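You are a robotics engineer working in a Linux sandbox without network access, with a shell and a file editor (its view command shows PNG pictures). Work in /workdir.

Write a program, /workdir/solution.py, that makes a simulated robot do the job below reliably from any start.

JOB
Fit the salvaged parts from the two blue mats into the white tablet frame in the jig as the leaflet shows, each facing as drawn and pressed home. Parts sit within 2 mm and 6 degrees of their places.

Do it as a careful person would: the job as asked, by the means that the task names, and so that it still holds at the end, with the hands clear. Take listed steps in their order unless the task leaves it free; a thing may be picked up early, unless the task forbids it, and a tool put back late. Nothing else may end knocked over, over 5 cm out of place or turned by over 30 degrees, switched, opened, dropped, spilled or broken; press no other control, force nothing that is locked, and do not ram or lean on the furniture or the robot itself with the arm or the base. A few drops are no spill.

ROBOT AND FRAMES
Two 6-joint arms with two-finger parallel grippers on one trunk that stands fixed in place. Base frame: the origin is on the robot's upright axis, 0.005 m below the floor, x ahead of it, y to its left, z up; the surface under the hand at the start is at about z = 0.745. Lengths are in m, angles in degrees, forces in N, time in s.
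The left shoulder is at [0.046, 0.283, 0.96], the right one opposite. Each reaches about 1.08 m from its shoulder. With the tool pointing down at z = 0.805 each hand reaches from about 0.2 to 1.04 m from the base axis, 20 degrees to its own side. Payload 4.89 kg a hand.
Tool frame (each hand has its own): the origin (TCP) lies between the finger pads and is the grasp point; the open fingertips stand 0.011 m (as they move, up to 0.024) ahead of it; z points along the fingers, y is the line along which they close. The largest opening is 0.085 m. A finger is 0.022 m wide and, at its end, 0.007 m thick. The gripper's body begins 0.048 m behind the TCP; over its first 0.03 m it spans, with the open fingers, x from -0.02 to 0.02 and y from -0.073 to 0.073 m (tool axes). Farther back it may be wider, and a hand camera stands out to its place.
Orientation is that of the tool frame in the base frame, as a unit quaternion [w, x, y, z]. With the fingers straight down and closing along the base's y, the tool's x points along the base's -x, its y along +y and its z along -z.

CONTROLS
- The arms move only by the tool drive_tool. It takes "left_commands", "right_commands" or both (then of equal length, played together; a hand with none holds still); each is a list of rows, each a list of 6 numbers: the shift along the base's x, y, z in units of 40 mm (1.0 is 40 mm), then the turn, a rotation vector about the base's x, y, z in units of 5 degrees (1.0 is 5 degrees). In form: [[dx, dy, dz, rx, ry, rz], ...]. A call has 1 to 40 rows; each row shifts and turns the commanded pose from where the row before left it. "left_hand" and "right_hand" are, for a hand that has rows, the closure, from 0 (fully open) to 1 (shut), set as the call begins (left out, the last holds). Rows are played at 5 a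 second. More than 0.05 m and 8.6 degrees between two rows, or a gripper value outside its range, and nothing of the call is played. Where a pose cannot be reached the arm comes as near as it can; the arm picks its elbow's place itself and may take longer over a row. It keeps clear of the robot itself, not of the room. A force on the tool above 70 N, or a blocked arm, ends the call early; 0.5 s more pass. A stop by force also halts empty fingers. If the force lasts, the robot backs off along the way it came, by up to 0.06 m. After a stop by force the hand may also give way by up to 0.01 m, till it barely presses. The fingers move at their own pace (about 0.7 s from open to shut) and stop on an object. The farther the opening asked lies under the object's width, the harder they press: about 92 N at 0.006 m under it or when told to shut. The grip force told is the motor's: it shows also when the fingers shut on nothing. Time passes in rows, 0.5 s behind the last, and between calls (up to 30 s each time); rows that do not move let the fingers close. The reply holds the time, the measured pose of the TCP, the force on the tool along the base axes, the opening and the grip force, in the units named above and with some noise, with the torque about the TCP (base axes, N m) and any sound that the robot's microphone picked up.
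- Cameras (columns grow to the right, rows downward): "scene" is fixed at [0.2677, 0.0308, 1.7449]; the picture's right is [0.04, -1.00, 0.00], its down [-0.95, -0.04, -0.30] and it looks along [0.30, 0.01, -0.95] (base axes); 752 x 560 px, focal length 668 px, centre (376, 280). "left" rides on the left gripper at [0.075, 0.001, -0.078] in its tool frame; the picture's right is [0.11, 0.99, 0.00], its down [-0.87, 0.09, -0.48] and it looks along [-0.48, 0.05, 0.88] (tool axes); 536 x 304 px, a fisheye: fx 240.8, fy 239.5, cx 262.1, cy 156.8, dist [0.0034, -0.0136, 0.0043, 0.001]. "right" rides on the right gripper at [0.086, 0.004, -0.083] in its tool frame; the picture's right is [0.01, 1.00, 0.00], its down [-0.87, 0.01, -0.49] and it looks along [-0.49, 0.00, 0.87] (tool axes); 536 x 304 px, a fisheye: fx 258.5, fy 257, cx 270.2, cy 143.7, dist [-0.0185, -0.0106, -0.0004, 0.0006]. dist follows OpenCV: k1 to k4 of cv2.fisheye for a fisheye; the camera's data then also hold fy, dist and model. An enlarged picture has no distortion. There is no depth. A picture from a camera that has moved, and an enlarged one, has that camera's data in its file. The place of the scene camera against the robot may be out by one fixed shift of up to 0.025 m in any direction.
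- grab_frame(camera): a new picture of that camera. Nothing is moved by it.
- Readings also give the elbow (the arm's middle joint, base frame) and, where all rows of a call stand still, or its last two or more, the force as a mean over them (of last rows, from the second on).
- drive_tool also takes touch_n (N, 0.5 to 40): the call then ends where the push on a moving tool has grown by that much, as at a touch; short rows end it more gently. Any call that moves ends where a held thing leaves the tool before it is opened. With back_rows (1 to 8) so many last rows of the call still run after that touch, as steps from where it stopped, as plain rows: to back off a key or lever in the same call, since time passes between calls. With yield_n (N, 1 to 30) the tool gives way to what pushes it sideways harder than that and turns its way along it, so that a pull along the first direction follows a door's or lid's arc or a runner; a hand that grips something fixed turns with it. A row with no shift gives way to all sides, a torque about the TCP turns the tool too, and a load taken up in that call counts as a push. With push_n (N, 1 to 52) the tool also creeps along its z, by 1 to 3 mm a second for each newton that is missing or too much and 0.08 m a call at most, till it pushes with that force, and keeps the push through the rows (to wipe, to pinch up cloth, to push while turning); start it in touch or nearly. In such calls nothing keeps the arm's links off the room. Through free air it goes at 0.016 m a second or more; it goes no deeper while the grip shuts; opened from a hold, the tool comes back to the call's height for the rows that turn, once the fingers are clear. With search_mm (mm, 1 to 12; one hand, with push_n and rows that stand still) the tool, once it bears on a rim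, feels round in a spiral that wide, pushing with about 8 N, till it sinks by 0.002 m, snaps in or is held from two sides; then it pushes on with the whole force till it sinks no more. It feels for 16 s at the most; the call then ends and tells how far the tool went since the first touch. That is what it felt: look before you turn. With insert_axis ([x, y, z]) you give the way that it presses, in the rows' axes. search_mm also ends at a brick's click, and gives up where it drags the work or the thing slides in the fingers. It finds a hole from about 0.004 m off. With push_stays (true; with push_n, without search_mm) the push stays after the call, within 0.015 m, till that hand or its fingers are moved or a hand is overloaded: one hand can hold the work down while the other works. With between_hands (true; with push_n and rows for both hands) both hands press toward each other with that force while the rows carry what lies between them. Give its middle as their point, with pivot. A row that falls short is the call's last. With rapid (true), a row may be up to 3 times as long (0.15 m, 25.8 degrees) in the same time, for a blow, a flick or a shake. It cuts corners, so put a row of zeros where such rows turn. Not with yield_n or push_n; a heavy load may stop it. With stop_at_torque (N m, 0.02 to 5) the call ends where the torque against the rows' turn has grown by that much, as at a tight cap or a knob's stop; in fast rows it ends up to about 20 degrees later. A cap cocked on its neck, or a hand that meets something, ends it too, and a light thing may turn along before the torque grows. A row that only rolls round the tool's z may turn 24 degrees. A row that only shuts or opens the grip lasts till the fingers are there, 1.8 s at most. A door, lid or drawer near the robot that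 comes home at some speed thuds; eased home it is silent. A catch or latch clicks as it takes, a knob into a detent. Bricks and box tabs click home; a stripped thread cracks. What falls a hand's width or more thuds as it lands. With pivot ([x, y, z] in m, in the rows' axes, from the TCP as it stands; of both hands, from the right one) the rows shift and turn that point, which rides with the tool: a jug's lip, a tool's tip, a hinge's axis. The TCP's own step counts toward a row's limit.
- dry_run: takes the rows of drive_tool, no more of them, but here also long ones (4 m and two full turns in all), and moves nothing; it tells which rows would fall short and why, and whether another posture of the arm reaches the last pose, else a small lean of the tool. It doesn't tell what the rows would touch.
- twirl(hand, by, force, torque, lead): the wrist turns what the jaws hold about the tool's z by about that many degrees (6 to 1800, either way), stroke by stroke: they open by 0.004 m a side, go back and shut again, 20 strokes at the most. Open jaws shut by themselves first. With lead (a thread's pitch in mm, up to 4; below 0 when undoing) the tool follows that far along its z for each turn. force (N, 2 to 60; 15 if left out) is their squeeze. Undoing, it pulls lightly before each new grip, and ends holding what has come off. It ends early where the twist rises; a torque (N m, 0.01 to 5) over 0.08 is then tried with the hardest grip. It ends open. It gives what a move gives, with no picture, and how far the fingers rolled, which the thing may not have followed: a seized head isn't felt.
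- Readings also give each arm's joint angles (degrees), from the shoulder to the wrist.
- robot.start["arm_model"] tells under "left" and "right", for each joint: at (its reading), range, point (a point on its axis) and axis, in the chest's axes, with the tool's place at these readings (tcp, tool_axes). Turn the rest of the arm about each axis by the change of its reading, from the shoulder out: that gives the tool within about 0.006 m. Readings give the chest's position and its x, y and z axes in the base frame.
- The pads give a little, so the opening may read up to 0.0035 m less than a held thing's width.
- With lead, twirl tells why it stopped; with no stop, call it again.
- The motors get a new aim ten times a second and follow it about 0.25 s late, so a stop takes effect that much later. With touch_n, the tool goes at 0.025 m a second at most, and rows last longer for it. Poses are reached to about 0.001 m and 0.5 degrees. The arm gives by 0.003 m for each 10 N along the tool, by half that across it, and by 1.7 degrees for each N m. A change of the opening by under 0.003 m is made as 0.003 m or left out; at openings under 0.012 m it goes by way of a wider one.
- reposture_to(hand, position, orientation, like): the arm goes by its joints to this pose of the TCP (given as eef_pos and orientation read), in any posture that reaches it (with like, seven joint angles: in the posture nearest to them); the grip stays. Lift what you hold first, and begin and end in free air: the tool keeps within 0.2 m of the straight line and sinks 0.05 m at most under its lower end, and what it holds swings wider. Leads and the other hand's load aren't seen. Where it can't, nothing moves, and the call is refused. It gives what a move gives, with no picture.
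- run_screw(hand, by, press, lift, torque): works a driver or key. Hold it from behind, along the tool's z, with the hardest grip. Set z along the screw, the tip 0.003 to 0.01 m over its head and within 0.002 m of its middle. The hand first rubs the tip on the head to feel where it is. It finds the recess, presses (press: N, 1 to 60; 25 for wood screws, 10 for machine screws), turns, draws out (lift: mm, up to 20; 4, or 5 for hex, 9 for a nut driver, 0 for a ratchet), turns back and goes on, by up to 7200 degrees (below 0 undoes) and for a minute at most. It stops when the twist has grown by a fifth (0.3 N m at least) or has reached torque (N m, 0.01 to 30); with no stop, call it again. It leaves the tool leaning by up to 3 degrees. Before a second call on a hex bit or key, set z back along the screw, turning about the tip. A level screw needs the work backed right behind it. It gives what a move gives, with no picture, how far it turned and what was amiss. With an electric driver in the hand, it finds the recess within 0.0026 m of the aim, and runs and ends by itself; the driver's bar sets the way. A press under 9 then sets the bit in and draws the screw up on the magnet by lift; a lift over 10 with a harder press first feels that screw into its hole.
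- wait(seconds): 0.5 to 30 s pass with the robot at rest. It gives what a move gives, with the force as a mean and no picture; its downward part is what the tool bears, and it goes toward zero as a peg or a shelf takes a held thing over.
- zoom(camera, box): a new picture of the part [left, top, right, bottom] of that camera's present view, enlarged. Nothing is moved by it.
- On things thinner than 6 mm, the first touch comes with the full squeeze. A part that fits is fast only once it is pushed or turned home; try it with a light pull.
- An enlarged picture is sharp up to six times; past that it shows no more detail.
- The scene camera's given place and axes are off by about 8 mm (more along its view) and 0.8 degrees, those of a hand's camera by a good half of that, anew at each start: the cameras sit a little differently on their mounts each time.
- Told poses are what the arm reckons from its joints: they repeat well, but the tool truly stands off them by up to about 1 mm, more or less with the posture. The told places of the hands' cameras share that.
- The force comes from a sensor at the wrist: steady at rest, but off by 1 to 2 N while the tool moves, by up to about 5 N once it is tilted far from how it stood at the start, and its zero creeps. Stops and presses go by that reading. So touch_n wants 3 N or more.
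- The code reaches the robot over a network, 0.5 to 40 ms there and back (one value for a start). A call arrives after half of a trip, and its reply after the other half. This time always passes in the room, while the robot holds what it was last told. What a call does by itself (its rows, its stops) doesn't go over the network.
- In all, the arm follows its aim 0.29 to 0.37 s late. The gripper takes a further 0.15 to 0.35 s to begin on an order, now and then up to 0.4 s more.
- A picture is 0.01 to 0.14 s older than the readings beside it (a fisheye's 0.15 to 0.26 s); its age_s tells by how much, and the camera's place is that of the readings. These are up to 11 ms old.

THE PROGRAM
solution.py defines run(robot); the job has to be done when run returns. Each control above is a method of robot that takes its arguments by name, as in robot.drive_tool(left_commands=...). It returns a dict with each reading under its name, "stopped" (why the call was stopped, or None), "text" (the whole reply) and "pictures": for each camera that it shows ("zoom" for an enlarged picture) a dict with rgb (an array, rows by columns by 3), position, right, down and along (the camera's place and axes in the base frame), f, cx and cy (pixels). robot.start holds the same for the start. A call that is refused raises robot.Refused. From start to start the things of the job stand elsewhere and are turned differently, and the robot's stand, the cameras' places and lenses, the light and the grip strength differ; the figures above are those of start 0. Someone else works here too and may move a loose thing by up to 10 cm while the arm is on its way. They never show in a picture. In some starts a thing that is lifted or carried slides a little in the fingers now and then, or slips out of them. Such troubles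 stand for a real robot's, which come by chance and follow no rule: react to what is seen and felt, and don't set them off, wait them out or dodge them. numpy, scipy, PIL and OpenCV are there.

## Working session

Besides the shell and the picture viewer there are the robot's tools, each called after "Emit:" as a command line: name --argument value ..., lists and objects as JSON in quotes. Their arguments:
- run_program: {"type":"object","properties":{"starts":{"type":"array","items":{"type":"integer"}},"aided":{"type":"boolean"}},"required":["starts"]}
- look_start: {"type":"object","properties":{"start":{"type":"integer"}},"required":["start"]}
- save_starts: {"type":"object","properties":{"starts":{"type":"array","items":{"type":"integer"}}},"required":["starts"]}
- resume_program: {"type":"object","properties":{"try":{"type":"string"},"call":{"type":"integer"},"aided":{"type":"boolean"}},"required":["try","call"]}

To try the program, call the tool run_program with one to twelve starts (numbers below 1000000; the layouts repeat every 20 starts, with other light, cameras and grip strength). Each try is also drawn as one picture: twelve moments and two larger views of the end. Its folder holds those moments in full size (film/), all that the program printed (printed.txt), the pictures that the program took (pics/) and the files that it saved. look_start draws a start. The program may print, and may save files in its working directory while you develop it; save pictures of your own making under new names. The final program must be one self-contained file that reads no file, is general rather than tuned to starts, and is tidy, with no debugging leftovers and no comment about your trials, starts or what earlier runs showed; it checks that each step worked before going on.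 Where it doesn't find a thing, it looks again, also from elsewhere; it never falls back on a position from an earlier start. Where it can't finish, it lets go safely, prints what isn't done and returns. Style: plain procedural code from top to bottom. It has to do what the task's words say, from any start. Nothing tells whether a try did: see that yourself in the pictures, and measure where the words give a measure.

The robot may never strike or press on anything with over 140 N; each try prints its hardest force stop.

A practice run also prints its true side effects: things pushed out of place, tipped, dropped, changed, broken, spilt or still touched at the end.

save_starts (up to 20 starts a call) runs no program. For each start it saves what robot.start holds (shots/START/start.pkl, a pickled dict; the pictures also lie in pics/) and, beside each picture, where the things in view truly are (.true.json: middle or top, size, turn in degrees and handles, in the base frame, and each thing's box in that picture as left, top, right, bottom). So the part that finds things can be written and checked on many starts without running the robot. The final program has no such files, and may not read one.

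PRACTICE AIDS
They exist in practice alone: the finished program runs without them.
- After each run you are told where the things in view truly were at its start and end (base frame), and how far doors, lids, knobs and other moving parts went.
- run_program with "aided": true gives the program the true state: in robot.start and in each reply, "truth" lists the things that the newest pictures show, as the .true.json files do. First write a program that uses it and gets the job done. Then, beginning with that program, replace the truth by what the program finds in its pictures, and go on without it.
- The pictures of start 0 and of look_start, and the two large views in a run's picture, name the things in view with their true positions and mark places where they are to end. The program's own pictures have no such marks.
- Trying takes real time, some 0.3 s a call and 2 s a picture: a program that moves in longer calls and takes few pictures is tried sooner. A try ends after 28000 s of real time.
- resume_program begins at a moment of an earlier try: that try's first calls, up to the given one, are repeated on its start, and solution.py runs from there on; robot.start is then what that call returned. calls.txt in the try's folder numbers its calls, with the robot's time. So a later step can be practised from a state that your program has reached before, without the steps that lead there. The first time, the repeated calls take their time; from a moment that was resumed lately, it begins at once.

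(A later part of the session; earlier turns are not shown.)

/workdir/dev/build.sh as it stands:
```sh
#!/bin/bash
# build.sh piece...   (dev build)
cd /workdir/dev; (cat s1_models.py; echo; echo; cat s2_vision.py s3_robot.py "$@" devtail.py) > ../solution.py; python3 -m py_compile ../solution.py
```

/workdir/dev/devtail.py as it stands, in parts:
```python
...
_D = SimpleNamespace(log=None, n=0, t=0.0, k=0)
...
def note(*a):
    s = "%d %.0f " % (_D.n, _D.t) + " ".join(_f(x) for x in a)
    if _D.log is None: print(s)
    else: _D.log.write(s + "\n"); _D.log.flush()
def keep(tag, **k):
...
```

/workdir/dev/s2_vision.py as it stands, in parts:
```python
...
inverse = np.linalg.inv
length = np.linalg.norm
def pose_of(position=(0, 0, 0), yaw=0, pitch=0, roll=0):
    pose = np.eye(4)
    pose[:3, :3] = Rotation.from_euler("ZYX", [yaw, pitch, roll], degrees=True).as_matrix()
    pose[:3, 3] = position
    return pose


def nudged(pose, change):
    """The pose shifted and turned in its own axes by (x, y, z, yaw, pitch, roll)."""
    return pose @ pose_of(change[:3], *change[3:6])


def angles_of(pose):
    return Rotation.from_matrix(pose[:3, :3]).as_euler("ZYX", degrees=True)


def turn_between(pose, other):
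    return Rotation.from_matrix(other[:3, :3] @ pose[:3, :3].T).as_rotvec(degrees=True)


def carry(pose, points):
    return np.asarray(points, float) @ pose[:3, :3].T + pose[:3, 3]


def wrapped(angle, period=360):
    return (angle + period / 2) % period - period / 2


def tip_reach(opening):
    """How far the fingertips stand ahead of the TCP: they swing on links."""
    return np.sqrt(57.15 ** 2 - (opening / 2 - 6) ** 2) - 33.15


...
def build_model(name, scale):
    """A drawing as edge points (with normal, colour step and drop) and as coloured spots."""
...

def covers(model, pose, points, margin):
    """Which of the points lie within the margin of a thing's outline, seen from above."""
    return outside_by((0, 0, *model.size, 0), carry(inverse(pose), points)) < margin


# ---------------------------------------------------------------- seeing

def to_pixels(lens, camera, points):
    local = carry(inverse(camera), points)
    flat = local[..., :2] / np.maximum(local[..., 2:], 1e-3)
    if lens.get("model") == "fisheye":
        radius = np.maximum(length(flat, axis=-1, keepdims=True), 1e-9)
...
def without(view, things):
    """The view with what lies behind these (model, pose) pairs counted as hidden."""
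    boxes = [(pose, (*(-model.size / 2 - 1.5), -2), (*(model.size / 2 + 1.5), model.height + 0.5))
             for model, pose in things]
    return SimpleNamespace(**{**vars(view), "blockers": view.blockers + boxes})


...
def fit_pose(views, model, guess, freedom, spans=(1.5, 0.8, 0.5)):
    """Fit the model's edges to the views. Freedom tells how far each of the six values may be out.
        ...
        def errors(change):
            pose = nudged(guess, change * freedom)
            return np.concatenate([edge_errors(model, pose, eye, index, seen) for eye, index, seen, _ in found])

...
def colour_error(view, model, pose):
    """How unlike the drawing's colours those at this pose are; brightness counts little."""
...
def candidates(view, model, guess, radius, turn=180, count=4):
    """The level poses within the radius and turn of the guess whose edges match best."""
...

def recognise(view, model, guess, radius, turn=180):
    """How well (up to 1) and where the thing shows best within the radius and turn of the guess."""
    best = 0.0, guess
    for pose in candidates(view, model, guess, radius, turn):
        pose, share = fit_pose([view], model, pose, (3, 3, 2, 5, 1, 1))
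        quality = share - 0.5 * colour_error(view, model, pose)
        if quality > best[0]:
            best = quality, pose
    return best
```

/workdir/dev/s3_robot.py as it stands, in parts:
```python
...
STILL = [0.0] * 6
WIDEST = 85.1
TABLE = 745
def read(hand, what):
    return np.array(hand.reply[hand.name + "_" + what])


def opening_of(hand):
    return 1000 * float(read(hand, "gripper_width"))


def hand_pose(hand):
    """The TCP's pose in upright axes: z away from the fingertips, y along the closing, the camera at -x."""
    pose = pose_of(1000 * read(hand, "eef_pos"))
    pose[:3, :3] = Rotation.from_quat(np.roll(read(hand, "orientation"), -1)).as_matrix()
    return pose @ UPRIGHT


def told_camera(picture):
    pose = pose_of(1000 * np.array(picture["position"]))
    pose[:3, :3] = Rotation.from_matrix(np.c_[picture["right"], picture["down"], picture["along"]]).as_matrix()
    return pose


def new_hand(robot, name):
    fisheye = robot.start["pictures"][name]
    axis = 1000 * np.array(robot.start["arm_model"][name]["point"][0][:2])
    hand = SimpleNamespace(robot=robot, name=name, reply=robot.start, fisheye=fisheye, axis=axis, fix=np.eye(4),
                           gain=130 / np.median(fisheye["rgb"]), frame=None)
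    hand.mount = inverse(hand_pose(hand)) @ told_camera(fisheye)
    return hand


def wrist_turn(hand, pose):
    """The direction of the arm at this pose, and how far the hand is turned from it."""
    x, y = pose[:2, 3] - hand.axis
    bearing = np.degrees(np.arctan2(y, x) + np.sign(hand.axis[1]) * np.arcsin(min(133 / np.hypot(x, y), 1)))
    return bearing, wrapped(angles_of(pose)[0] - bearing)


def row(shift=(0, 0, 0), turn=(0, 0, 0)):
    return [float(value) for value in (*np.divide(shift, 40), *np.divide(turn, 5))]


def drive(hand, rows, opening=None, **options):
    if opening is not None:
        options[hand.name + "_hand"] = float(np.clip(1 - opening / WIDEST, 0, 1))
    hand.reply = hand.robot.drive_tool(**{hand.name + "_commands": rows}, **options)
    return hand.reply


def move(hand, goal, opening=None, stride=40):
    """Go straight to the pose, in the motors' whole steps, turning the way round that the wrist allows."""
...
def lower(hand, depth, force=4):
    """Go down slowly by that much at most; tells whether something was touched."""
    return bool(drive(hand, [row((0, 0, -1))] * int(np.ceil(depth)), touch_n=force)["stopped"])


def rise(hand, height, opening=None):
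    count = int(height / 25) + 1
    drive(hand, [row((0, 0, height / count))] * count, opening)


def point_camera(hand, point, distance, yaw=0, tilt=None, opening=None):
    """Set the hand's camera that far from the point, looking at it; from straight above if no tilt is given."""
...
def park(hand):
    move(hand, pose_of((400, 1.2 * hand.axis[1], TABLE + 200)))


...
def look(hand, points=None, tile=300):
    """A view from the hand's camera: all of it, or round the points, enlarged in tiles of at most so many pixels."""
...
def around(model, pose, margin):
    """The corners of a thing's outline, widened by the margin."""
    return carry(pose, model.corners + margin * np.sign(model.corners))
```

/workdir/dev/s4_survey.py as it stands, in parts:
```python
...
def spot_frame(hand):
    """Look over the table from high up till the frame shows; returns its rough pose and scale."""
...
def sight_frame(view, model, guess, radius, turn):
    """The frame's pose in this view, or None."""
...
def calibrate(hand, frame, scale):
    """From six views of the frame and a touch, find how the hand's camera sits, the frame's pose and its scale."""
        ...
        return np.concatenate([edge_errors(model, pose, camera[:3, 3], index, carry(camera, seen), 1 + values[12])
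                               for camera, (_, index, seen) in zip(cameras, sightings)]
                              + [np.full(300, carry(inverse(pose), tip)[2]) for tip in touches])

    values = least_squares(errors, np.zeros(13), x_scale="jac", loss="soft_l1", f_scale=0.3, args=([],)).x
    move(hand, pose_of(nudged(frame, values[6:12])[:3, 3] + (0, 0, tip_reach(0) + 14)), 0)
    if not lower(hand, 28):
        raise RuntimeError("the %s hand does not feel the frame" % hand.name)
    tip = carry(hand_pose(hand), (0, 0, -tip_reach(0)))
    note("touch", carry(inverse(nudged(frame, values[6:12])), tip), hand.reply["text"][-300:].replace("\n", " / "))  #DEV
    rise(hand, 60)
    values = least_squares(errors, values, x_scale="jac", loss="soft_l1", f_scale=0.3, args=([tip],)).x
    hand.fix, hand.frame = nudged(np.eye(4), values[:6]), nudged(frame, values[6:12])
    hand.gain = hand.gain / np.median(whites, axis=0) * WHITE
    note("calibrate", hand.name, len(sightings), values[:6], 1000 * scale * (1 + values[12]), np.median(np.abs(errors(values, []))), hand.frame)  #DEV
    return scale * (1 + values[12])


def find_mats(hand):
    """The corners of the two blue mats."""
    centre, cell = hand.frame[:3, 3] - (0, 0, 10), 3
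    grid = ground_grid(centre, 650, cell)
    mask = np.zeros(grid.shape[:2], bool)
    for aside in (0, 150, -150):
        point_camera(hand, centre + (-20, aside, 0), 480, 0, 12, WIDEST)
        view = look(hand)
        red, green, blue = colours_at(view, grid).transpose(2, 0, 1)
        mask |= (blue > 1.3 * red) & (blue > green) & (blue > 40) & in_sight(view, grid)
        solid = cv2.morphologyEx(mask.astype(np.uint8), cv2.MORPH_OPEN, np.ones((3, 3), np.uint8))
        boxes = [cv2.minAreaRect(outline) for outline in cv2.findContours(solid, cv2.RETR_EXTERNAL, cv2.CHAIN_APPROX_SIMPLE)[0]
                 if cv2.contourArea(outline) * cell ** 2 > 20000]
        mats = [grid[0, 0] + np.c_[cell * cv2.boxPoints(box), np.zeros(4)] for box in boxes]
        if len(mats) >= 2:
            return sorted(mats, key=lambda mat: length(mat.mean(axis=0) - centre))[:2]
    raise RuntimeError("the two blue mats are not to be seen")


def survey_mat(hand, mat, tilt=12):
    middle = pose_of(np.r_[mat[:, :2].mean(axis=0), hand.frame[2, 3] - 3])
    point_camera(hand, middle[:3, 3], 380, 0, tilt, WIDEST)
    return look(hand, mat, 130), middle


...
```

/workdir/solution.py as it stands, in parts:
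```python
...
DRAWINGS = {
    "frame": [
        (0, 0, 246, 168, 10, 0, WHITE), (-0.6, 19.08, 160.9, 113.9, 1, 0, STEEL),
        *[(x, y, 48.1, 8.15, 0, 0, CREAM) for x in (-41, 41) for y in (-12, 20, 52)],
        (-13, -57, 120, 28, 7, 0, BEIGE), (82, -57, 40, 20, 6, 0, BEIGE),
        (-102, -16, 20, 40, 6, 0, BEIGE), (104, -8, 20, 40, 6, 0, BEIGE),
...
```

View /tmp/v.png

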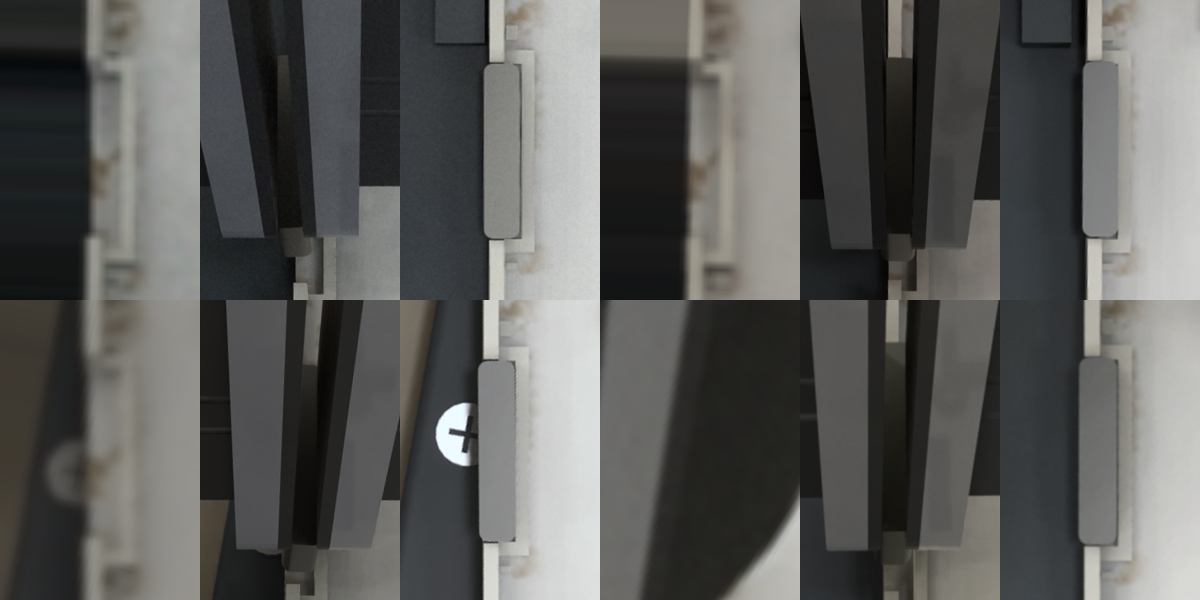

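```bash
cd /workdir/dev && mkdir -p old && cp s2_vision.py s3_robot.py s4_survey.py old/ && python3 - <<'E'
import re
p='s2_vision.py';s=open(p).read()
a=s.index('def covers(');b=s.index('# ---------------------------------------------------------------- seeing')
s=s[:a]+s[b:]
s=s.replace('''def turn_between(''','''def raised(pose, height):
    return pose_of((0, 0, height)) @ pose


def level(pose, height=0):
    return pose_of(pose[:3, 3] + (0, 0, height), angles_of(pose)[0])


def turn_between(''')
a=s.index('def recognise(')
s=s[:a]+'''def recognise(view, model, guess, radius, turn=180, heights=(0,)):
    """How well (up to 1) and where the thing shows best within the radius and turn of the guess."""
    best = 0.0, guess
    for height in heights:
        poses = candidates(view, model, raised(guess, height), radius, turn)
        if poses and turn == 180:
            poses.append(nudged(poses[0], (0, 0, 0, 180)))
        for pose in poses:
            pose, share = fit_pose([view], model, pose, (3, 3, 2, 5, 1, 1))
            quality = share - 0.5 * colour_error(view, model, pose)
            if quality > best[0]:
                best = quality, pose
        if best[0] > SURE:
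            break
    return best


def triangulate(views, poses, model):
    """The first of the poses, shifted to where the lines of sight to the thing's top cross."""
    top = (0, 0, model.points[model.drops >= 0, 2].mean())
    points = [carry(pose, top) for pose in poses]
    rays = [point - view.camera[:3, 3] for view, point in zip(views, points)]
    across = [np.eye(3) - np.outer(ray, ray) / (ray @ ray) for ray in rays]
    crossing = np.linalg.solve(sum(across), sum(matrix @ point for matrix, point in zip(across, points)))
    return pose_of(crossing - points[0]) @ poses[0]
'''
s=s.replace('''# ---------------------------------------------------------------- seeing

''','''# ---------------------------------------------------------------- seeing

LIKELY, SURE = 0.45, 0.8


''')
open(p,'w').write(s)

p='s3_robot.py';s=open(p).read()
s=s.replace('frame=None)','snapped=False)')
s=s.replace('''**options)
    return hand.reply
''','''**options)
    hand.snapped |= any(line.startswith("heard") and "snap" in line for line in hand.reply["text"].splitlines())
    return hand.reply
''')
s=s.replace('''def told_camera(''','''def fingertips(hand):
    return carry(hand_pose(hand), (0, 0, -tip_reach(opening_of(hand))))


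def holds(hand):
    return opening_of(hand) > 2 and read(hand, "grasp_force") > 6


def told_camera(''')
s=s.replace('''    move(hand, pose_of((400, 1.2 * hand.axis[1], TABLE + 200)))
''','''    place = pose_of((400, 1.2 * hand.axis[1], TABLE + 200))
    if length((hand_pose(hand) - place)[:3, 3]) > 20:
        move(hand, place)


def let_go(hand):
    """Put down whatever the hand holds, right where it is, and get clear of the work."""
    if holds(hand):
        lower(hand, 40) or lower(hand, 40)
        drive(hand, [STILL], opening_of(hand) + 6)
    rise(hand, max(TABLE + 70 - fingertips(hand)[2], 1))
''')
s=s.replace('''[row((0, 0, -1))] * int(np.ceil(depth))''','''[row((0, 0, -1))] * max(round(depth), 1)''')
open(p,'w').write(s)

p='s4_survey.py';s=open(p).read()
s=s.replace('tip = carry(hand_pose(hand), (0, 0, -tip_reach(0)))','tip = fingertips(hand)')
s=s.replace(', hand.reply["text"][-300:].replace("\\n", " / "))',')')
s=s.replace('hand.fix, hand.frame = nudged','hand.fix, frame = nudged')
s=s.replace('np.median(np.abs(errors(values, []))), hand.frame)','frame)')
s=s.replace('    return scale * (1 + values[12])','    return frame, scale * (1 + values[12])')
s=s.replace('def find_mats(hand):','def find_mats(hand, frame):').replace('centre, cell = hand.frame','centre, cell = frame')
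a=s.index('def survey_mat(')
s=s[:a]+'''def use_hand(job, hand):
    """Get the other hand out of this one's way."""
    for other in job.hands:
        if other is not hand:
            park(other)
    return hand


def survey(job, corners, yaw=0):
    """A sharp view of the area between the corners by the nearer hand, and the area's middle."""
    middle = pose_of((*corners[:, :2].mean(axis=0), job.frame[2, 3] - 3))
    hand = use_hand(job, min(job.hands, key=lambda hand: length(middle[:2, 3] - hand.axis)))
    point_camera(hand, middle[:3, 3], 380, yaw, 12, WIDEST)
    return look(hand, corners, 130), middle


def spot_parts(job):
    """Give each part the place on the mats where it shows best; the richly marked ones choose first."""
    surveys, taken = [survey(job, mat) for mat in job.mats], []
    keep("survey", views=[v for v, _ in surveys], middles=[m for _, m in surveys], scale=job.scale)  #DEV
    for part in sorted(job.parts, key=lambda part: (len(DRAWINGS[part.name]) == 1, -part.model.size.prod())):
        quality, pose = max((recognise(without(view, taken), part.model, middle, 150) for view, middle in surveys),
                            key=lambda found: found[0])
        note("spot", part.name, quality, pose)  #DEV
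        if quality > LIKELY:
            part.pose, part.lost = pose, False
            taken.append((part.model, pose))


def search(job, part, yaw):
    """Seek a missing part round its last place and on the way to its seat, then on and round the mats."""
    places = [(mat.mean(axis=0) + corner) / 2 for mat in job.mats for corner in mat]
    if part.pose is not None:
        places = [*np.linspace(part.pose[:3, 3], job.frame[:3, 3], 3), *places]
    alike = [(other.model, other.pose) for other in job.parts
             if not other.lost and other.name.split()[-1] == part.name.split()[-1]]
    best = LIKELY
    for count, place in enumerate(places, 1):
        view, middle = survey(job, place + [(x, y, 0) for x in (-150, 150) for y in (-150, 150)], yaw)
        quality, pose = recognise(without(view, alike), part.model, middle, 150, heights=(-8, 2))
        note("search", part.name, place, quality, pose, colour_error(view, part.model, pose))  #DEV
        keep("search " + part.name, views=[view], middle=middle, pose=pose, scale=job.scale)  #DEV
        if quality > best:
            best, part.pose, part.lost = quality, pose, False
        if best > SURE and count >= 3:
            break
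    if part.lost:
        raise RuntimeError("the %s is not to be seen" % part.name)
'''
open(p,'w').write(s)
E
cat > s5_task.py <<'E'


# ---------------------------------------------------------------- fitting the parts

# The leaflet's steps: the part, its seat in the frame's drawing, the turn after which it looks the same,
# the grip (place along its x, turn of the hand, depth under its top) and whether it snaps in.
STEPS = [
    ("charging board", (82, -57, 0.7), 360, (0, 90, 4.0), True),
    ("main board", (-13, -57, 0.55), 360, (-52, 0, 4.6), True),
    ("square shield can", (-13, -57, 3.2), 90, (0, 0, 3.8), True),
    ("long shield can", (-51, -57, 3.2), 180, (0, 90, 3.9), True),
    ("flex link", (54, -57, 3.35), 180, (0, 90, 5.0), True),
    ("headphone jack", (-103, -61, 0), 360, (0, 0, 3.7), True),
    ("side key", (-120.55, 44.45, 0), 180, (0, 90, 3.7), True),
    ("camera module", (-99, 66, 0), 90, (0, 0, 4.2), True),
    ("aerial block", (-93, 30, 0), 180, (0, 0, 3.9), True),
    ("buzzer motor", (104, 38, 0), 90, (0, 0, 4.2), True),
    ("narrow board", (96, 68, 0.55), 360, (0, 90, 3.9), True),
    ("speaker", (-102, -16, 0), 180, (0, 0, 3.9), False),
    ("speaker", (104, -8, 0), 180, (0, 0, 3.9), False),
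    ("battery", (-41, 20, 0), 360, (0, 90, 3.7), False),
    ("battery", (41, 20, 0), 360, (0, 90, 3.7), False),
]
GIVE = np.array([0.37, 0.37, 0.43])


def seat_of(job, part):
    return job.frame @ part.seat


def topples(part):
    return part.model.size.min() < part.model.height


def choose_grip(job, part):
    """The hand and the grip that suit both the part's place and its seat, with the camera on the near side."""
    options = []
    for hand, flip, same in itertools.product(job.hands, (0, 180), range(0, 360, part.period)):
        pose, grip = nudged(part.pose, (0, 0, 0, same)), nudged(part.grip, (0, 0, 0, flip))
        start, end = ends = pose @ grip, seat_of(job, part) @ grip
        cost = (max(length(at[:2, 3] - hand.axis) for at in ends) / 100
                + 1000 * sum(abs(wrist_turn(hand, at)[1]) > 168 for at in ends)
                + 2 * max(0, -start[0, 0]) + (4 if part.seat[1, 3] > 40 else 1) * max(0, -end[0, 0]))
        options.append((cost, hand, pose, grip))
    _, hand, part.pose, grip = min(options, key=lambda option: option[0])
    return use_hand(job, hand), grip


def see_frame(job, hand, part, pose):
    """Measure the frame anew, for it lies loose in the jig; the part at this pose hides some of it."""
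    hidden = [(part.model, pose)] + [(other.model, seat_of(job, other)) for other in job.parts if other.done]
    view = without(look(hand, around(job.model, job.frame, 5), 600), hidden)
    frame, share = fit_pose([view], job.model, job.frame, (3, 3, 1, 1, 0.4, 0.4), (4, 2, 1.2, 0.8))
    note("frame", share, inverse(job.frame) @ frame)  #DEV
    if share < SURE:
        keep("frame", views=[view], frame=job.frame, scale=job.scale)  #DEV
        frame = sight_frame(view, job.model, job.frame, 110, 20)
        note("frame again", frame)  #DEV
    if frame is None:
        raise RuntimeError("the frame is not to be seen")
    job.frame = frame


def see_part(hand, part, guess, radius, turn):
    """Find the part in a close view; of its like-looking turns take that nearest to the guess."""
    view = look(hand, around(part.model, guess, radius + 6), 600)
    quality, pose = recognise(view, part.model, guess, radius, turn, (0, -4, 4))
    note("  see", quality, inverse(guess) @ pose)  #DEV
    keep("see " + part.name, views=[view], pose=pose, guess=guess, scale=_D.scale)  #DEV
    if quality < LIKELY:
        part.lost = True
        raise RuntimeError("the %s is not where it was" % part.name)
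    turned = angles_of(inverse(guess) @ pose)[0]
    return view, nudged(pose, (0, 0, 0, wrapped(turned, part.period) - turned))


def touch_top(hand, part, pose, turn):
    """Set the shut fingertips on the middle of the part; returns how much higher it is than the pose has it."""
    move(hand, level(nudged(pose, (0, 0, 0, turn)), part.model.height + tip_reach(0) + 6), 0)
    drive(hand, [STILL], 0)
    lower(hand, 12)
    return fingertips(hand)[2] - pose[2, 3] - part.model.height


def measure_part(hand, part, turn):
    """Find just where the part lies: from above, from the side and by touch."""
    guess = level(part.pose)
    point_camera(hand, guess[:3, 3], 175, angles_of(guess)[0] + turn, 20, WIDEST)
    above, part.pose = see_part(hand, part, guess, 14, 180)
    if length(turn_between(guess, part.pose)) > 20:
        raise RuntimeError("the %s has been turned" % part.name)
    move(hand, level(nudged(part.pose, (0, 0, 0, turn)), 40))
    aside, pose = see_part(hand, part, level(part.pose), 6, 4)
    part.pose = level(triangulate([above, aside], [part.pose, pose], part.model))
    note("seen", part.pose, "moved", inverse(guess) @ part.pose)  #DEV
    if topples(part):
        return 0
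    higher = touch_top(hand, part, part.pose, turn)
    note("touched", higher)  #DEV
    rise(hand, 7)
    return higher


def pick_up(job, hand, part, grip):
    """Grip the part by its edges and lift it; returns its pose in the hand."""
    turn, width = angles_of(grip)[0], abs(grip[:2, 1] @ part.model.size)
    higher = measure_part(hand, part, turn)
    goal = level(part.pose @ grip, higher + part.model.height - part.depth + tip_reach(width))
    move(hand, raised(goal, 8), width + 12)
    drive(hand, [STILL], width + 12)
    if lower(hand, hand_pose(hand)[2, 3] - goal[2, 3]):
        drive(hand, [STILL] * 3, push_n=8)
    held = inverse(hand_pose(hand)) @ raised(part.pose, higher / 2)
    drive(hand, [STILL], width - 3)
    note("grip", opening_of(hand) - width, read(hand, "grasp_force"), "depth", part.pose[2, 3] + higher + part.model.height - fingertips(hand)[2], read(hand, "force"), held)  #DEV
    if not holds(hand) or abs(opening_of(hand) - width) > 2:
        raise RuntimeError("the fingers missed the %s" % part.name)
    drive(hand, [row((0, 0, 3))] * 2)
    rise(hand, job.frame[2, 3] + 18 - part.pose[2, 3])
    if not holds(hand):
        raise RuntimeError("the %s slipped out" % part.name)
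    return pose_of((held[0, 3], 0, held[2, 3]), -turn)


def check_hold(hand, part):
    if not holds(hand):
        part.lost = True
        raise RuntimeError("the %s slipped out on the way" % part.name)


def see_held(hand, part, held):
    """How the part sits in the fingers now."""
    guess = hand_pose(hand) @ held
    view = look(hand, around(part.model, guess, 12), 600)
    freedom = (*np.abs(held[:2, :2].T) @ (2, 0.5), 0.1, 0.5, 0.3, 0.3)
    pose, share = fit_pose([view], part.model, guess, freedom)
    note("hover", share, inverse(guess) @ pose, "grip", read(hand, "grasp_force"))  #DEV
    keep("hover " + part.name, views=[view], pose=pose, guess=guess, scale=_D.scale, tool=hand_pose(hand))  #DEV
    if share < 0.5:
        quality, slid = recognise(view, part.model, guess, 8, 3)
        note("slid", quality, inverse(guess) @ slid)  #DEV
        pose = slid if quality > 0.65 else guess
    return inverse(hand_pose(hand)) @ pose


def rub(hand, direction, force):
    """Shift what the hand bears on to and fro, so that it finds its way in."""
    step = direction * (1, 1, 0)
    drive(hand, [STILL] * 2 + [row(step)] * 3 + [row(-step)] * 6 + [row(step)] * 3, push_n=force)


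def press(hand, limit):
    """Push harder and harder till the part snaps in, steering against any sideways force; then ease off."""
    steered = np.zeros(3)
    for force in (*range(8, limit, 6), limit, limit):
        if hand.snapped:
            break
        aside = np.rint(read(hand, "force") * GIVE * (1, 1, 0))
        drive(hand, [row(aside)] + [STILL] * 3, push_n=force)
        steered += aside
    note("pressed", read(hand, "force"), hand.snapped, steered)  #DEV
    drive(hand, [row((read(hand, "force") * GIVE * (0, 0, 1) - steered) / 5)] * 5)


def set_down(job, hand, part, held):
    """Carry the part over its seat, line it up by sight, lower it and let go."""
    for height, stride in ((24, 30), (8, 10)):
        move(hand, raised(seat_of(job, part), height) @ inverse(held), stride=stride)
        check_hold(hand, part)
        see_frame(job, hand, part, hand_pose(hand) @ held)
    if not topples(part):
        held = see_held(hand, part, held)
    part.pose = seat = seat_of(job, part)
    seat = mischief(part, seat)  #DEV
    move(hand, raised(seat, 7) @ inverse(held))
    lower(hand, min((hand_pose(hand) @ held)[2, 3] - 0.8, fingertips(hand)[2] - 1.2) - seat[2, 3])
    note("landed", inverse(part.pose) @ hand_pose(hand) @ held, "tips", fingertips(hand)[2] - seat[2, 3], read(hand, "force"), hand.snapped)  #DEV
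    if topples(part) and not hand.snapped:
        rub(hand, seat[:3, 1], 4)
        press(hand, 20)
    drive(hand, [STILL], opening_of(hand) + 4)
    rise(hand, 24)


def on_its_seat(job, hand, part):
    """Look from above whether the part lies between its seat's corners."""
    point_camera(hand, seat_of(job, part)[:3, 3], 175, 0, 20, WIDEST)
    see_frame(job, hand, part, seat_of(job, part))
    seat = raised(seat_of(job, part), 1)
    view, pose = see_part(hand, part, seat, 10, 180)
    ray = (pose - view.camera)[:3, 3]
    part.pose = pose_of(ray * (seat - pose)[2, 3] / ray[2]) @ pose
    offset = inverse(seat) @ part.pose
    note("released", offset)  #DEV
    return np.abs(offset[:2, 3]).max() < 1.2 and abs(angles_of(offset)[0]) < 5


def lies_flat(job, hand, part):
    """Look from two sides whether all of the part's corners are down."""
    views, poses = [], []
    for yaw in (45, -45):
        point_camera(hand, seat_of(job, part)[:3, 3], 175, yaw, 0, WIDEST)
        see_frame(job, hand, part, seat_of(job, part))
        view, pose = see_part(hand, part, seat_of(job, part), 5, 8)
        back = inverse(seat_of(job, part))
        view.camera, view.blockers = back @ view.camera, [(back @ box, *ends) for box, *ends in view.blockers]
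        views.append(view)
        poses.append(back @ pose)
    guess = triangulate(views, poses, part.model)
    offset, _ = fit_pose(views, part.model, guess, (2, 2, 2, 3, 5, 5), (1, 0.6, 0.4))
    note("flat", offset, carry(offset, part.model.corners)[:, 2])  #DEV
    return length(offset[:2, 3]) < 1.5 and carry(offset, part.model.corners)[:, 2].max() < 0.9


def press_home(job, hand, part):
    """Press the part in with the shut fingertips; tells whether it snapped in or, if it has no catch, lies flat."""
    for again in (False, True):
        if not on_its_seat(job, hand, part) or hand.snapped:
            break
        yaw = angles_of(part.pose)[0]
        higher = touch_top(hand, part, part.pose, wrapped(yaw + 90 * part.model.size.argmax(), 180) - yaw)
        note("top", higher + 1, hand.snapped)  #DEV
        if again:
            rub(hand, part.pose[:3, 0], 5)
            rub(hand, part.pose[:3, 1], 5)
        press(hand, 52)
        rise(hand, 40)
        if hand.snapped or not part.snaps and lies_flat(job, hand, part):
            return True
    return hand.snapped


def fit_part(job, part):
    """Bring the part to its seat and press it home, beginning anew when a step goes wrong."""
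    for yaw in (0, 0, 45, -45, 0, 45, -45):
        try:
            if part.lost:
                search(job, part, yaw)
            hand, grip = choose_grip(job, part)
            note("=====", part.name, hand.name, angles_of(part.pose @ grip)[0], angles_of(job.frame @ grip)[0])  #DEV
            hand.snapped = False
            set_down(job, hand, part, pick_up(job, hand, part, grip))
            if press_home(job, hand, part):
                part.done = True
                return
        except job.troubles as trouble:
            print("Trying again: %s." % trouble)
            note("ERR", trouble)  #DEV
            for hand in job.hands:
                let_go(hand)
    raise RuntimeError("the %s could not be fitted" % part.name)


def take_stock(job):
    """Measure the cameras and the frame, then find the mats and the parts on them."""
    left, right = job.hands
    frame, scale = spot_frame(use_hand(job, left))
    frame, scale = calibrate(left, frame, scale)
    job.mats = sorted(find_mats(left, frame), key=lambda mat: mat[:, 1].mean())
    job.frame, second_scale = calibrate(use_hand(job, right), frame, scale)
    scale = (scale + second_scale) / 2
    _D.scale = job.scale = scale  #DEV
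    job.model = build_model("frame", scale)
    for name, seat, period, (along, turn, depth), snaps in STEPS:
        job.parts.append(SimpleNamespace(
            name=name, model=build_model(name, scale), seat=pose_of(np.multiply(seat, scale)), period=period,
            grip=pose_of((along * scale, 0, 0), turn), depth=depth, snaps=snaps, pose=None, lost=True, done=False))
    spot_parts(job)


def run(robot):
    job = SimpleNamespace(hands=[new_hand(robot, "left"), new_hand(robot, "right")], parts=[],
                          troubles=(RuntimeError, robot.Refused))
    try:
        take_stock(job)
        for part in job.parts:
            fit_part(job, part)
        print("All %d parts are fitted." % len(job.parts))
    except job.troubles as trouble:
        fitted = sum(part.done for part in job.parts)
        print("Stopped: %s. Not fitted: %s." % (trouble, ", ".join(step[0] for step in STEPS[fitted:])))
    for hand in job.hands:
        try:
            let_go(hand)
            park(hand)
        except job.troubles as trouble:
            print("The %s hand is not clear: %s." % (hand.name, trouble))
E
cat >> devtail.py <<'E'

if "mischief" not in globals():
    def mischief(part, seat): return seat
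E
cat > sm.py <<'E'
import sys,re,glob
for d in sys.argv[1:]:
    print(d); line=''
    for l in open(d+'/log.txt'):
        w=l.split()
        if len(w)<3: continue
        k=w[2]
        P=lambda i=0:[float(x) for x in re.findall(r'<([^>]*)>',l)[i].replace('|','').split()]
        V=lambda i=0:[float(x) for x in re.findall(r'\[([^\]]*)\]',l)[i].split()]
        if k=='.':
            if 'heard' in l: line+='*'+re.search(r'heard: *(\w+)',l).group(1)+'* '
            continue
        if k=='=====': print(line); line=w[0].rjust(4)+' '+w[3][:6].ljust(6)+' '
        elif k=='spot' and float(l.split('<')[0].split()[-1])<0.6: line+='spot:%s %s '%(w[3],l.split('<')[0].split()[-1])
        elif k=='see' and float(w[3])<0.68: line+='q%.2f '%float(w[3])
        elif k=='frame' and w[3]!='again' and (float(w[3])<0.85 or max(map(abs,P()[:3]))>2): line+='F%.2f(%.1f,%.1f,%.1f) '%(float(w[3]),*P()[:3])
        elif k=='search': line+='S%s '%l.split('<')[0].split()[-1][:4]
        elif k=='touched': line+='t%.1f '%float(w[3])
        elif k=='grip': line+='g%.0f/%.1f '%(float(w[4]),float(w[6]))
        elif k in('hover','slid'): p=P(); line+='%s%.1f(%.1f,%.1f) '%(k[0],float(w[3]),p[0],p[1])
        elif k=='landed': line+='L%.1f '%P()[2]
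        elif k=='released': p=P(); line+='R[%.1f %.1f %.1f] '%(p[0],p[1],p[3])
        elif k=='top': line+='T%.1f '%float(w[3])
        elif k=='pressed': line+='P%.0f '%V()[2]
        elif k=='flat': line+='flat%.1f/%.1f '%(P()[2],max(V()))
        elif k in('NO','ERR','Traceback','real'): line+=' '.join(w[(k!='real')+1:])+' '
    print(line)
E
./build.sh s4_survey.py s5_task.py && wc ../solution.py && python3 -m pyflakes ../solution.py 2>&1 | head
```

```text
 1028  6525 49805 ../solution.py
python3.13: No module named pyflakes
```

Emit:
run_program --starts '[40,42,43,46,47]'

```text
start 40: the program ran to its end; ended at 631 s after 420 calls; force stops 0; side effects: none; picture: runs/017_start40/film.png
truly, at the start (base frame, m): flat tablet battery middle [0.741, 0.346, 0.758], turned 109.0 degrees; flat tablet battery middle [0.739, 0.238, 0.758], turned -87.0 degrees; black tablet speaker middle [0.564, 0.373, 0.758], turned 97.0 degrees; black tablet speaker middle [0.555, 0.302, 0.758], turned 67.0 degrees; green main board middle [0.638, 0.292, 0.758], turned 69.0 degrees; teal charging board middle [0.71, -0.238, 0.758], turned -89.0 degrees; long shield can middle [0.639, -0.235, 0.758], turned 138.0 degrees; square shield can middle [0.642, -0.303, 0.758], turned -76.0 degrees; orange flex link middle [0.567, -0.256, 0.758], turned -81.0 degrees; white headphone jack middle [0.502, -0.266, 0.759], turned -81.0 degrees; gold aerial block middle [0.656, -0.362, 0.758], turned -81.0 degrees; camera module middle [0.579, -0.349, 0.76], turned 106.0 degrees; red buzzer motor middle [0.51, -0.341, 0.759], turned 126.0 degrees; narrow blue board middle [0.725, -0.337, 0.758], turned 90.0 degrees; grey side key middle [0.547, 0.237, 0.758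], turned -92.0 degrees; blue parts mat middle [0.611, -0.303, 0.751], turned -81.0 degrees
truly, at the end (base frame, m): flat tablet battery middle [0.913, 0.238, 0.763], turned 112.0 degrees; flat tablet battery middle [0.914, 0.133, 0.773], turned -84.0 degrees; black tablet speaker middle [0.734, 0.256, 0.763], turned 103.0 degrees; black tablet speaker middle [0.728, 0.189, 0.769], turned 71.0 degrees; green main board middle [0.622, 0.021, 0.761], turned -93.0 degrees; teal charging board middle [0.617, -0.072, 0.76], turned -93.0 degrees; long shield can middle [0.624, 0.058, 0.763], turned 87.0 degrees; square shield can middle [0.622, 0.021, 0.763], turned -3.0 degrees; orange flex link middle [0.619, -0.045, 0.763], turned -94.0 degrees; white headphone jack middle [0.623, 0.109, 0.761], turned -93.0 degrees; gold aerial block middle [0.656, -0.363, 0.758], turned -82.0 degrees; camera module middle [0.579, -0.35, 0.76], turned 106.0 degrees; red buzzer motor middle [0.511, -0.342, 0.759], turned 126.0 degrees; narrow blue board middle [0.726, -0.339, 0.758], turned 90.0 degrees; grey side key middle [0.791, 0.084, 0.772], turned -94.0 degrees; blue charging lead middle [0.556, 0.509, 0.747]
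Trying again: the left arm was stopped: stopped in row 6 (left hand): the held thing left the tool; the commanded pose is now the measured one.
Trying again: the fingers missed the side key.
Trying again: the fingers missed the side key.
Stopped: the side key could not be fitted. Not fitted: side key, camera module, aerial block, buzzer motor, narrow board, speaker, speaker, battery, battery.

start 42: the program ran to its end; ended at 979 s after 683 calls; force stops 0; side effects: none; picture: runs/017_start42/film.png
truly, at the start (base frame, m): flat tablet battery middle [0.661, 0.379, 0.747], turned -53.0 degrees; flat tablet battery middle [0.677, 0.278, 0.747], turned -94.0 degrees; black tablet speaker middle [0.489, 0.359, 0.747], turned -64.0 degrees; black tablet speaker middle [0.698, -0.255, 0.748], turned -17.0 degrees; green main board middle [0.57, 0.305, 0.747], turned 100.0 degrees; teal charging board middle [0.498, 0.295, 0.746], turned 174.0 degrees; long shield can middle [0.616, -0.253, 0.746], turned -86.0 degrees; square shield can middle [0.628, -0.321, 0.746], turned -97.0 degrees; orange flex link middle [0.551, -0.276, 0.746], turned -85.0 degrees; white headphone jack middle [0.48, -0.28, 0.748], turned -108.0 degrees; gold aerial block middle [0.636, -0.378, 0.747], turned -83.0 degrees; camera module middle [0.487, -0.362, 0.748], turned -91.0 degrees; red buzzer motor middle [0.559, -0.367, 0.748], turned 97.0 degrees; narrow blue board middle [0.709, -0.35, 0.747], turned -83.0 degrees; grey side key middle [0.507, 0.237, 0.748], turned -80.0 degrees; blue parts mat middle [0.591, -0.319, 0.739], turned -83.0 degrees
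truly, at the end (base frame, m): flat tablet battery middle [0.602, 0.045, 0.754], turned -75.0 degrees; flat tablet battery middle [0.624, -0.036, 0.754], turned -75.0 degrees; black tablet speaker middle [0.55, 0.096, 0.754], turned -75.0 degrees; black tablet speaker middle [0.613, -0.106, 0.754], turned -75.0 degrees; green main board middle [0.533, -0.003, 0.754], turned -75.0 degrees; teal charging board middle [0.558, -0.097, 0.753], turned -75.0 degrees; long shield can middle [0.523, 0.035, 0.756], turned -75.0 degrees; square shield can middle [0.533, -0.003, 0.756], turned -165.0 degrees; orange flex link middle [0.551, -0.069, 0.757], turned -74.0 degrees; white headphone jack middle [0.505, 0.085, 0.755], turned -75.0 degrees; gold aerial block middle [0.598, 0.1, 0.754], turned -75.0 degrees; camera module middle [0.632, 0.115, 0.755], turned -165.0 degrees; red buzzer motor middle [0.658, -0.093, 0.754], turned 104.0 degrees; narrow blue board middle [0.686, -0.077, 0.753], turned -75.0 degrees; grey side key middle [0.605, 0.131, 0.755], turned -75.0 degrees; blue charging lead middle [0.498, 0.501, 0.736]
Trying again: the frame is not to be seen.
Trying again: the camera module is not where it was.
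All 15 parts are fitted.

start 43: the program ran to its end; ended at 937 s after 642 calls; force stops 0; side effects: none; picture: runs/017_start43/film.png
truly, at the start (base frame, m): flat tablet battery middle [0.548, 0.37, 0.753], turned 105.0 degrees; flat tablet battery middle [0.562, 0.274, 0.753], turned -81.0 degrees; black tablet speaker middle [0.382, 0.371, 0.754], turned -75.0 degrees; black tablet speaker middle [0.671, -0.186, 0.755], turned 12.0 degrees; green main board middle [0.459, 0.312, 0.753], turned -91.0 degrees; teal charging board middle [0.385, 0.313, 0.753], turned -163.0 degrees; long shield can middle [0.597, -0.182, 0.753], turned 90.0 degrees; square shield can middle [0.608, -0.241, 0.753], turned -93.0 degrees; orange flex link middle [0.531, -0.205, 0.754], turned -81.0 degrees; white headphone jack middle [0.465, -0.216, 0.755], turned -81.0 degrees; gold aerial block middle [0.622, -0.303, 0.754], turned 120.0 degrees; camera module middle [0.543, -0.288, 0.755], turned -74.0 degrees; red buzzer motor middle [0.481, -0.287, 0.755], turned -93.0 degrees; narrow blue board middle [0.687, -0.271, 0.754], turned -81.0 degrees; grey side key middle [0.381, 0.252, 0.754], turned -65.0 degrees; bare tablet frame middle [0.588, 0.006, 0.756], turned -85.0 degrees
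truly, at the end (base frame, m): flat tablet battery middle [0.605, 0.048, 0.756], turned -85.0 degrees; flat tablet battery middle [0.613, -0.033, 0.756], turned -85.0 degrees; black tablet speaker middle [0.565, 0.105, 0.757], turned -85.0 degrees; black tablet speaker middle [0.591, -0.097, 0.757], turned -84.0 degrees; green main board middle [0.532, 0.013, 0.756], turned -85.0 degrees; teal charging board middle [0.54, -0.08, 0.756], turned -85.0 degrees; long shield can middle [0.529, 0.051, 0.759], turned 94.0 degrees; square shield can middle [0.532, 0.013, 0.759], turned -175.0 degrees; orange flex link middle [0.538, -0.052, 0.759], turned -85.0 degrees; white headphone jack middle [0.52, 0.102, 0.757], turned -84.0 degrees; gold aerial block middle [0.61, 0.1, 0.756], turned 94.0 degrees; camera module middle [0.645, 0.109, 0.757], turned -85.0 degrees; red buzzer motor middle [0.636, -0.093, 0.757], turned 95.0 degrees; narrow blue board middle [0.665, -0.083, 0.756], turned -85.0 degrees; grey side key middle [0.622, 0.128, 0.757], turned -85.0 degrees; blue charging lead middle [0.432, 0.527, 0.743]
All 15 parts are fitted.

start 46: the program ran to its end; ended at 296 s after 156 calls; force stops 0; side effects: none; picture: runs/017_start46/film.png
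truly, at the start (base frame, m): flat tablet battery middle [0.711, 0.331, 0.752], turned 78.0 degrees; flat tablet battery middle [0.712, 0.235, 0.752], turned 108.0 degrees; black tablet speaker middle [0.519, 0.329, 0.752], turned -96.0 degrees; black tablet speaker middle [0.52, 0.277, 0.752], turned -90.0 degrees; green main board middle [0.604, 0.272, 0.752], turned 92.0 degrees; teal charging board middle [0.677, -0.213, 0.751], turned 90.0 degrees; long shield can middle [0.61, -0.207, 0.75], turned -64.0 degrees; square shield can middle [0.618, -0.27, 0.75], turned 67.0 degrees; orange flex link middle [0.546, -0.225, 0.75], turned -84.0 degrees; white headphone jack middle [0.477, -0.226, 0.752], turned 92.0 degrees; gold aerial block middle [0.614, -0.323, 0.751], turned 109.0 degrees; camera module middle [0.549, -0.306, 0.752], turned -86.0 degrees; red buzzer motor middle [0.484, -0.293, 0.752], turned -105.0 degrees; narrow blue board middle [0.684, -0.301, 0.751], turned -59.0 degrees; grey side key middle [0.52, 0.213, 0.752], turned -88.0 degrees; blue parts mat middle [0.581, -0.266, 0.744], turned -86.0 degrees
truly, at the end (base frame, m): flat tablet battery middle [0.711, 0.331, 0.752], turned 78.0 degrees; flat tablet battery middle [0.712, 0.235, 0.752], turned 108.0 degrees; black tablet speaker middle [0.519, 0.329, 0.752], turned -96.0 degrees; black tablet speaker middle [0.52, 0.277, 0.752], turned -90.0 degrees; green main board middle [0.604, 0.272, 0.752], turned 92.0 degrees; teal charging board middle [0.609, -0.071, 0.756], turned -119.0 degrees; long shield can middle [0.61, -0.207, 0.75], turned -64.0 degrees; square shield can middle [0.618, -0.27, 0.75], turned 67.0 degrees; orange flex link middle [0.546, -0.225, 0.75],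 turned -84.0 degrees; white headphone jack middle [0.477, -0.226, 0.752], turned 92.0 degrees; gold aerial block middle [0.614, -0.323, 0.751], turned 109.0 degrees; camera module middle [0.549, -0.306, 0.752], turned -86.0 degrees; red buzzer motor middle [0.484, -0.293, 0.752], turned -105.0 degrees; narrow blue board middle [0.684, -0.301, 0.751], turned -59.0 degrees; grey side key middle [0.52, 0.213, 0.752], turned -88.0 degrees; white battery middle [0.525, -0.525, 0.752], turned -83.0 degrees
Trying again: the right arm was stopped: stopped in row 24 (right hand): the held thing left the tool; the commanded pose is now the measured one.
Trying again: the charging board is not where it was.
Trying again: the fingers missed the charging board.
Trying again: the fingers missed the charging board.
Trying again: the fingers missed the charging board.
Trying again: the fingers missed the charging board.
Trying again: the fingers missed the charging board.
Stopped: the charging board could not be fitted. Not fitted: charging board, main board, square shield can, long shield can, flex link, headphone jack, side key, camera module, aerial block, buzzer motor, narrow board, speaker, speaker, battery, battery.

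start 47: the program ran to its end; ended at 420 s after 284 calls; force stops 0; side effects: none; picture: runs/017_start47/film.png
truly, at the start (base frame, m): flat tablet battery middle [0.654, -0.104, 0.744], turned 129.0 degrees; flat tablet battery middle [0.684, -0.21, 0.744], turned 122.0 degrees; black tablet speaker middle [0.634, 0.431, 0.746], turned -27.0 degrees; black tablet speaker middle [0.504, -0.205, 0.745], turned -51.0 degrees; green main board middle [0.576, -0.194, 0.744], turned -69.0 degrees; teal charging board middle [0.479, -0.153, 0.744], turned -165.0 degrees; long shield can middle [0.558, 0.431, 0.744], turned 88.0 degrees; square shield can middle [0.561, 0.374, 0.744], turned -86.0 degrees; orange flex link middle [0.486, 0.423, 0.744], turned -88.0 degrees; white headphone jack middle [0.418, 0.422, 0.746], turned -102.0 degrees; gold aerial block middle [0.636, 0.335, 0.745], turned 151.0 degrees; camera module middle [0.49, 0.333, 0.746], turned 78.0 degrees; red buzzer motor middle [0.427, 0.346, 0.746], turned -87.0 degrees; narrow blue board middle [0.564, 0.308, 0.745], turned -159.0 degrees; grey side key middle [0.519, -0.271, 0.745], turned 106.0 degrees; blue parts mat middle [0.524, 0.372, 0.737], turned -88.0 degrees
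truly, at the end (base frame, m): flat tablet battery middle [0.654, -0.104, 0.744], turned 129.0 degrees; flat tablet battery middle [0.684, -0.21, 0.744], turned 122.0 degrees; black tablet speaker middle [0.635, 0.431, 0.746], turned -27.0 degrees; black tablet speaker middle [0.504, -0.205, 0.745], turned -51.0 degrees; green main board middle [0.556, 0.109, 0.75], turned -69.0 degrees; teal charging board middle [0.591, 0.019, 0.748], turned -70.0 degrees; long shield can middle [0.558, 0.431, 0.744], turned 88.0 degrees; square shield can middle [0.556, 0.109, 0.752], turned -69.0 degrees; orange flex link middle [0.486, 0.423, 0.744], turned -88.0 degrees; white headphone jack middle [0.418, 0.422, 0.746], turned -102.0 degrees; gold aerial block middle [0.636, 0.335, 0.745], turned 151.0 degrees; red buzzer motor middle [0.427, 0.346, 0.746], turned -87.0 degrees; narrow blue board middle [0.564, 0.308, 0.745], turned -159.0 degrees; grey side key middle [0.519, -0.271, 0.745], turned 106.0 degrees; blue charging lead middle [0.465, 0.602, 0.735]; blue parts mat middle [0.524, 0.372, 0.737], turned -88.0 degrees
Trying again: the fingers missed the square shield can.
Trying again: the square shield can slipped out.
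Trying again: the fingers missed the square shield can.
Trying again: the fingers missed the square shield can.
Trying again: the fingers missed the square shield can.
Stopped: the square shield can could not be fitted. Not fitted: square shield can, long shield can, flex link, headphone jack, side key, camera module, aerial block, buzzer motor, narrow board, speaker, speaker, battery, battery.
```

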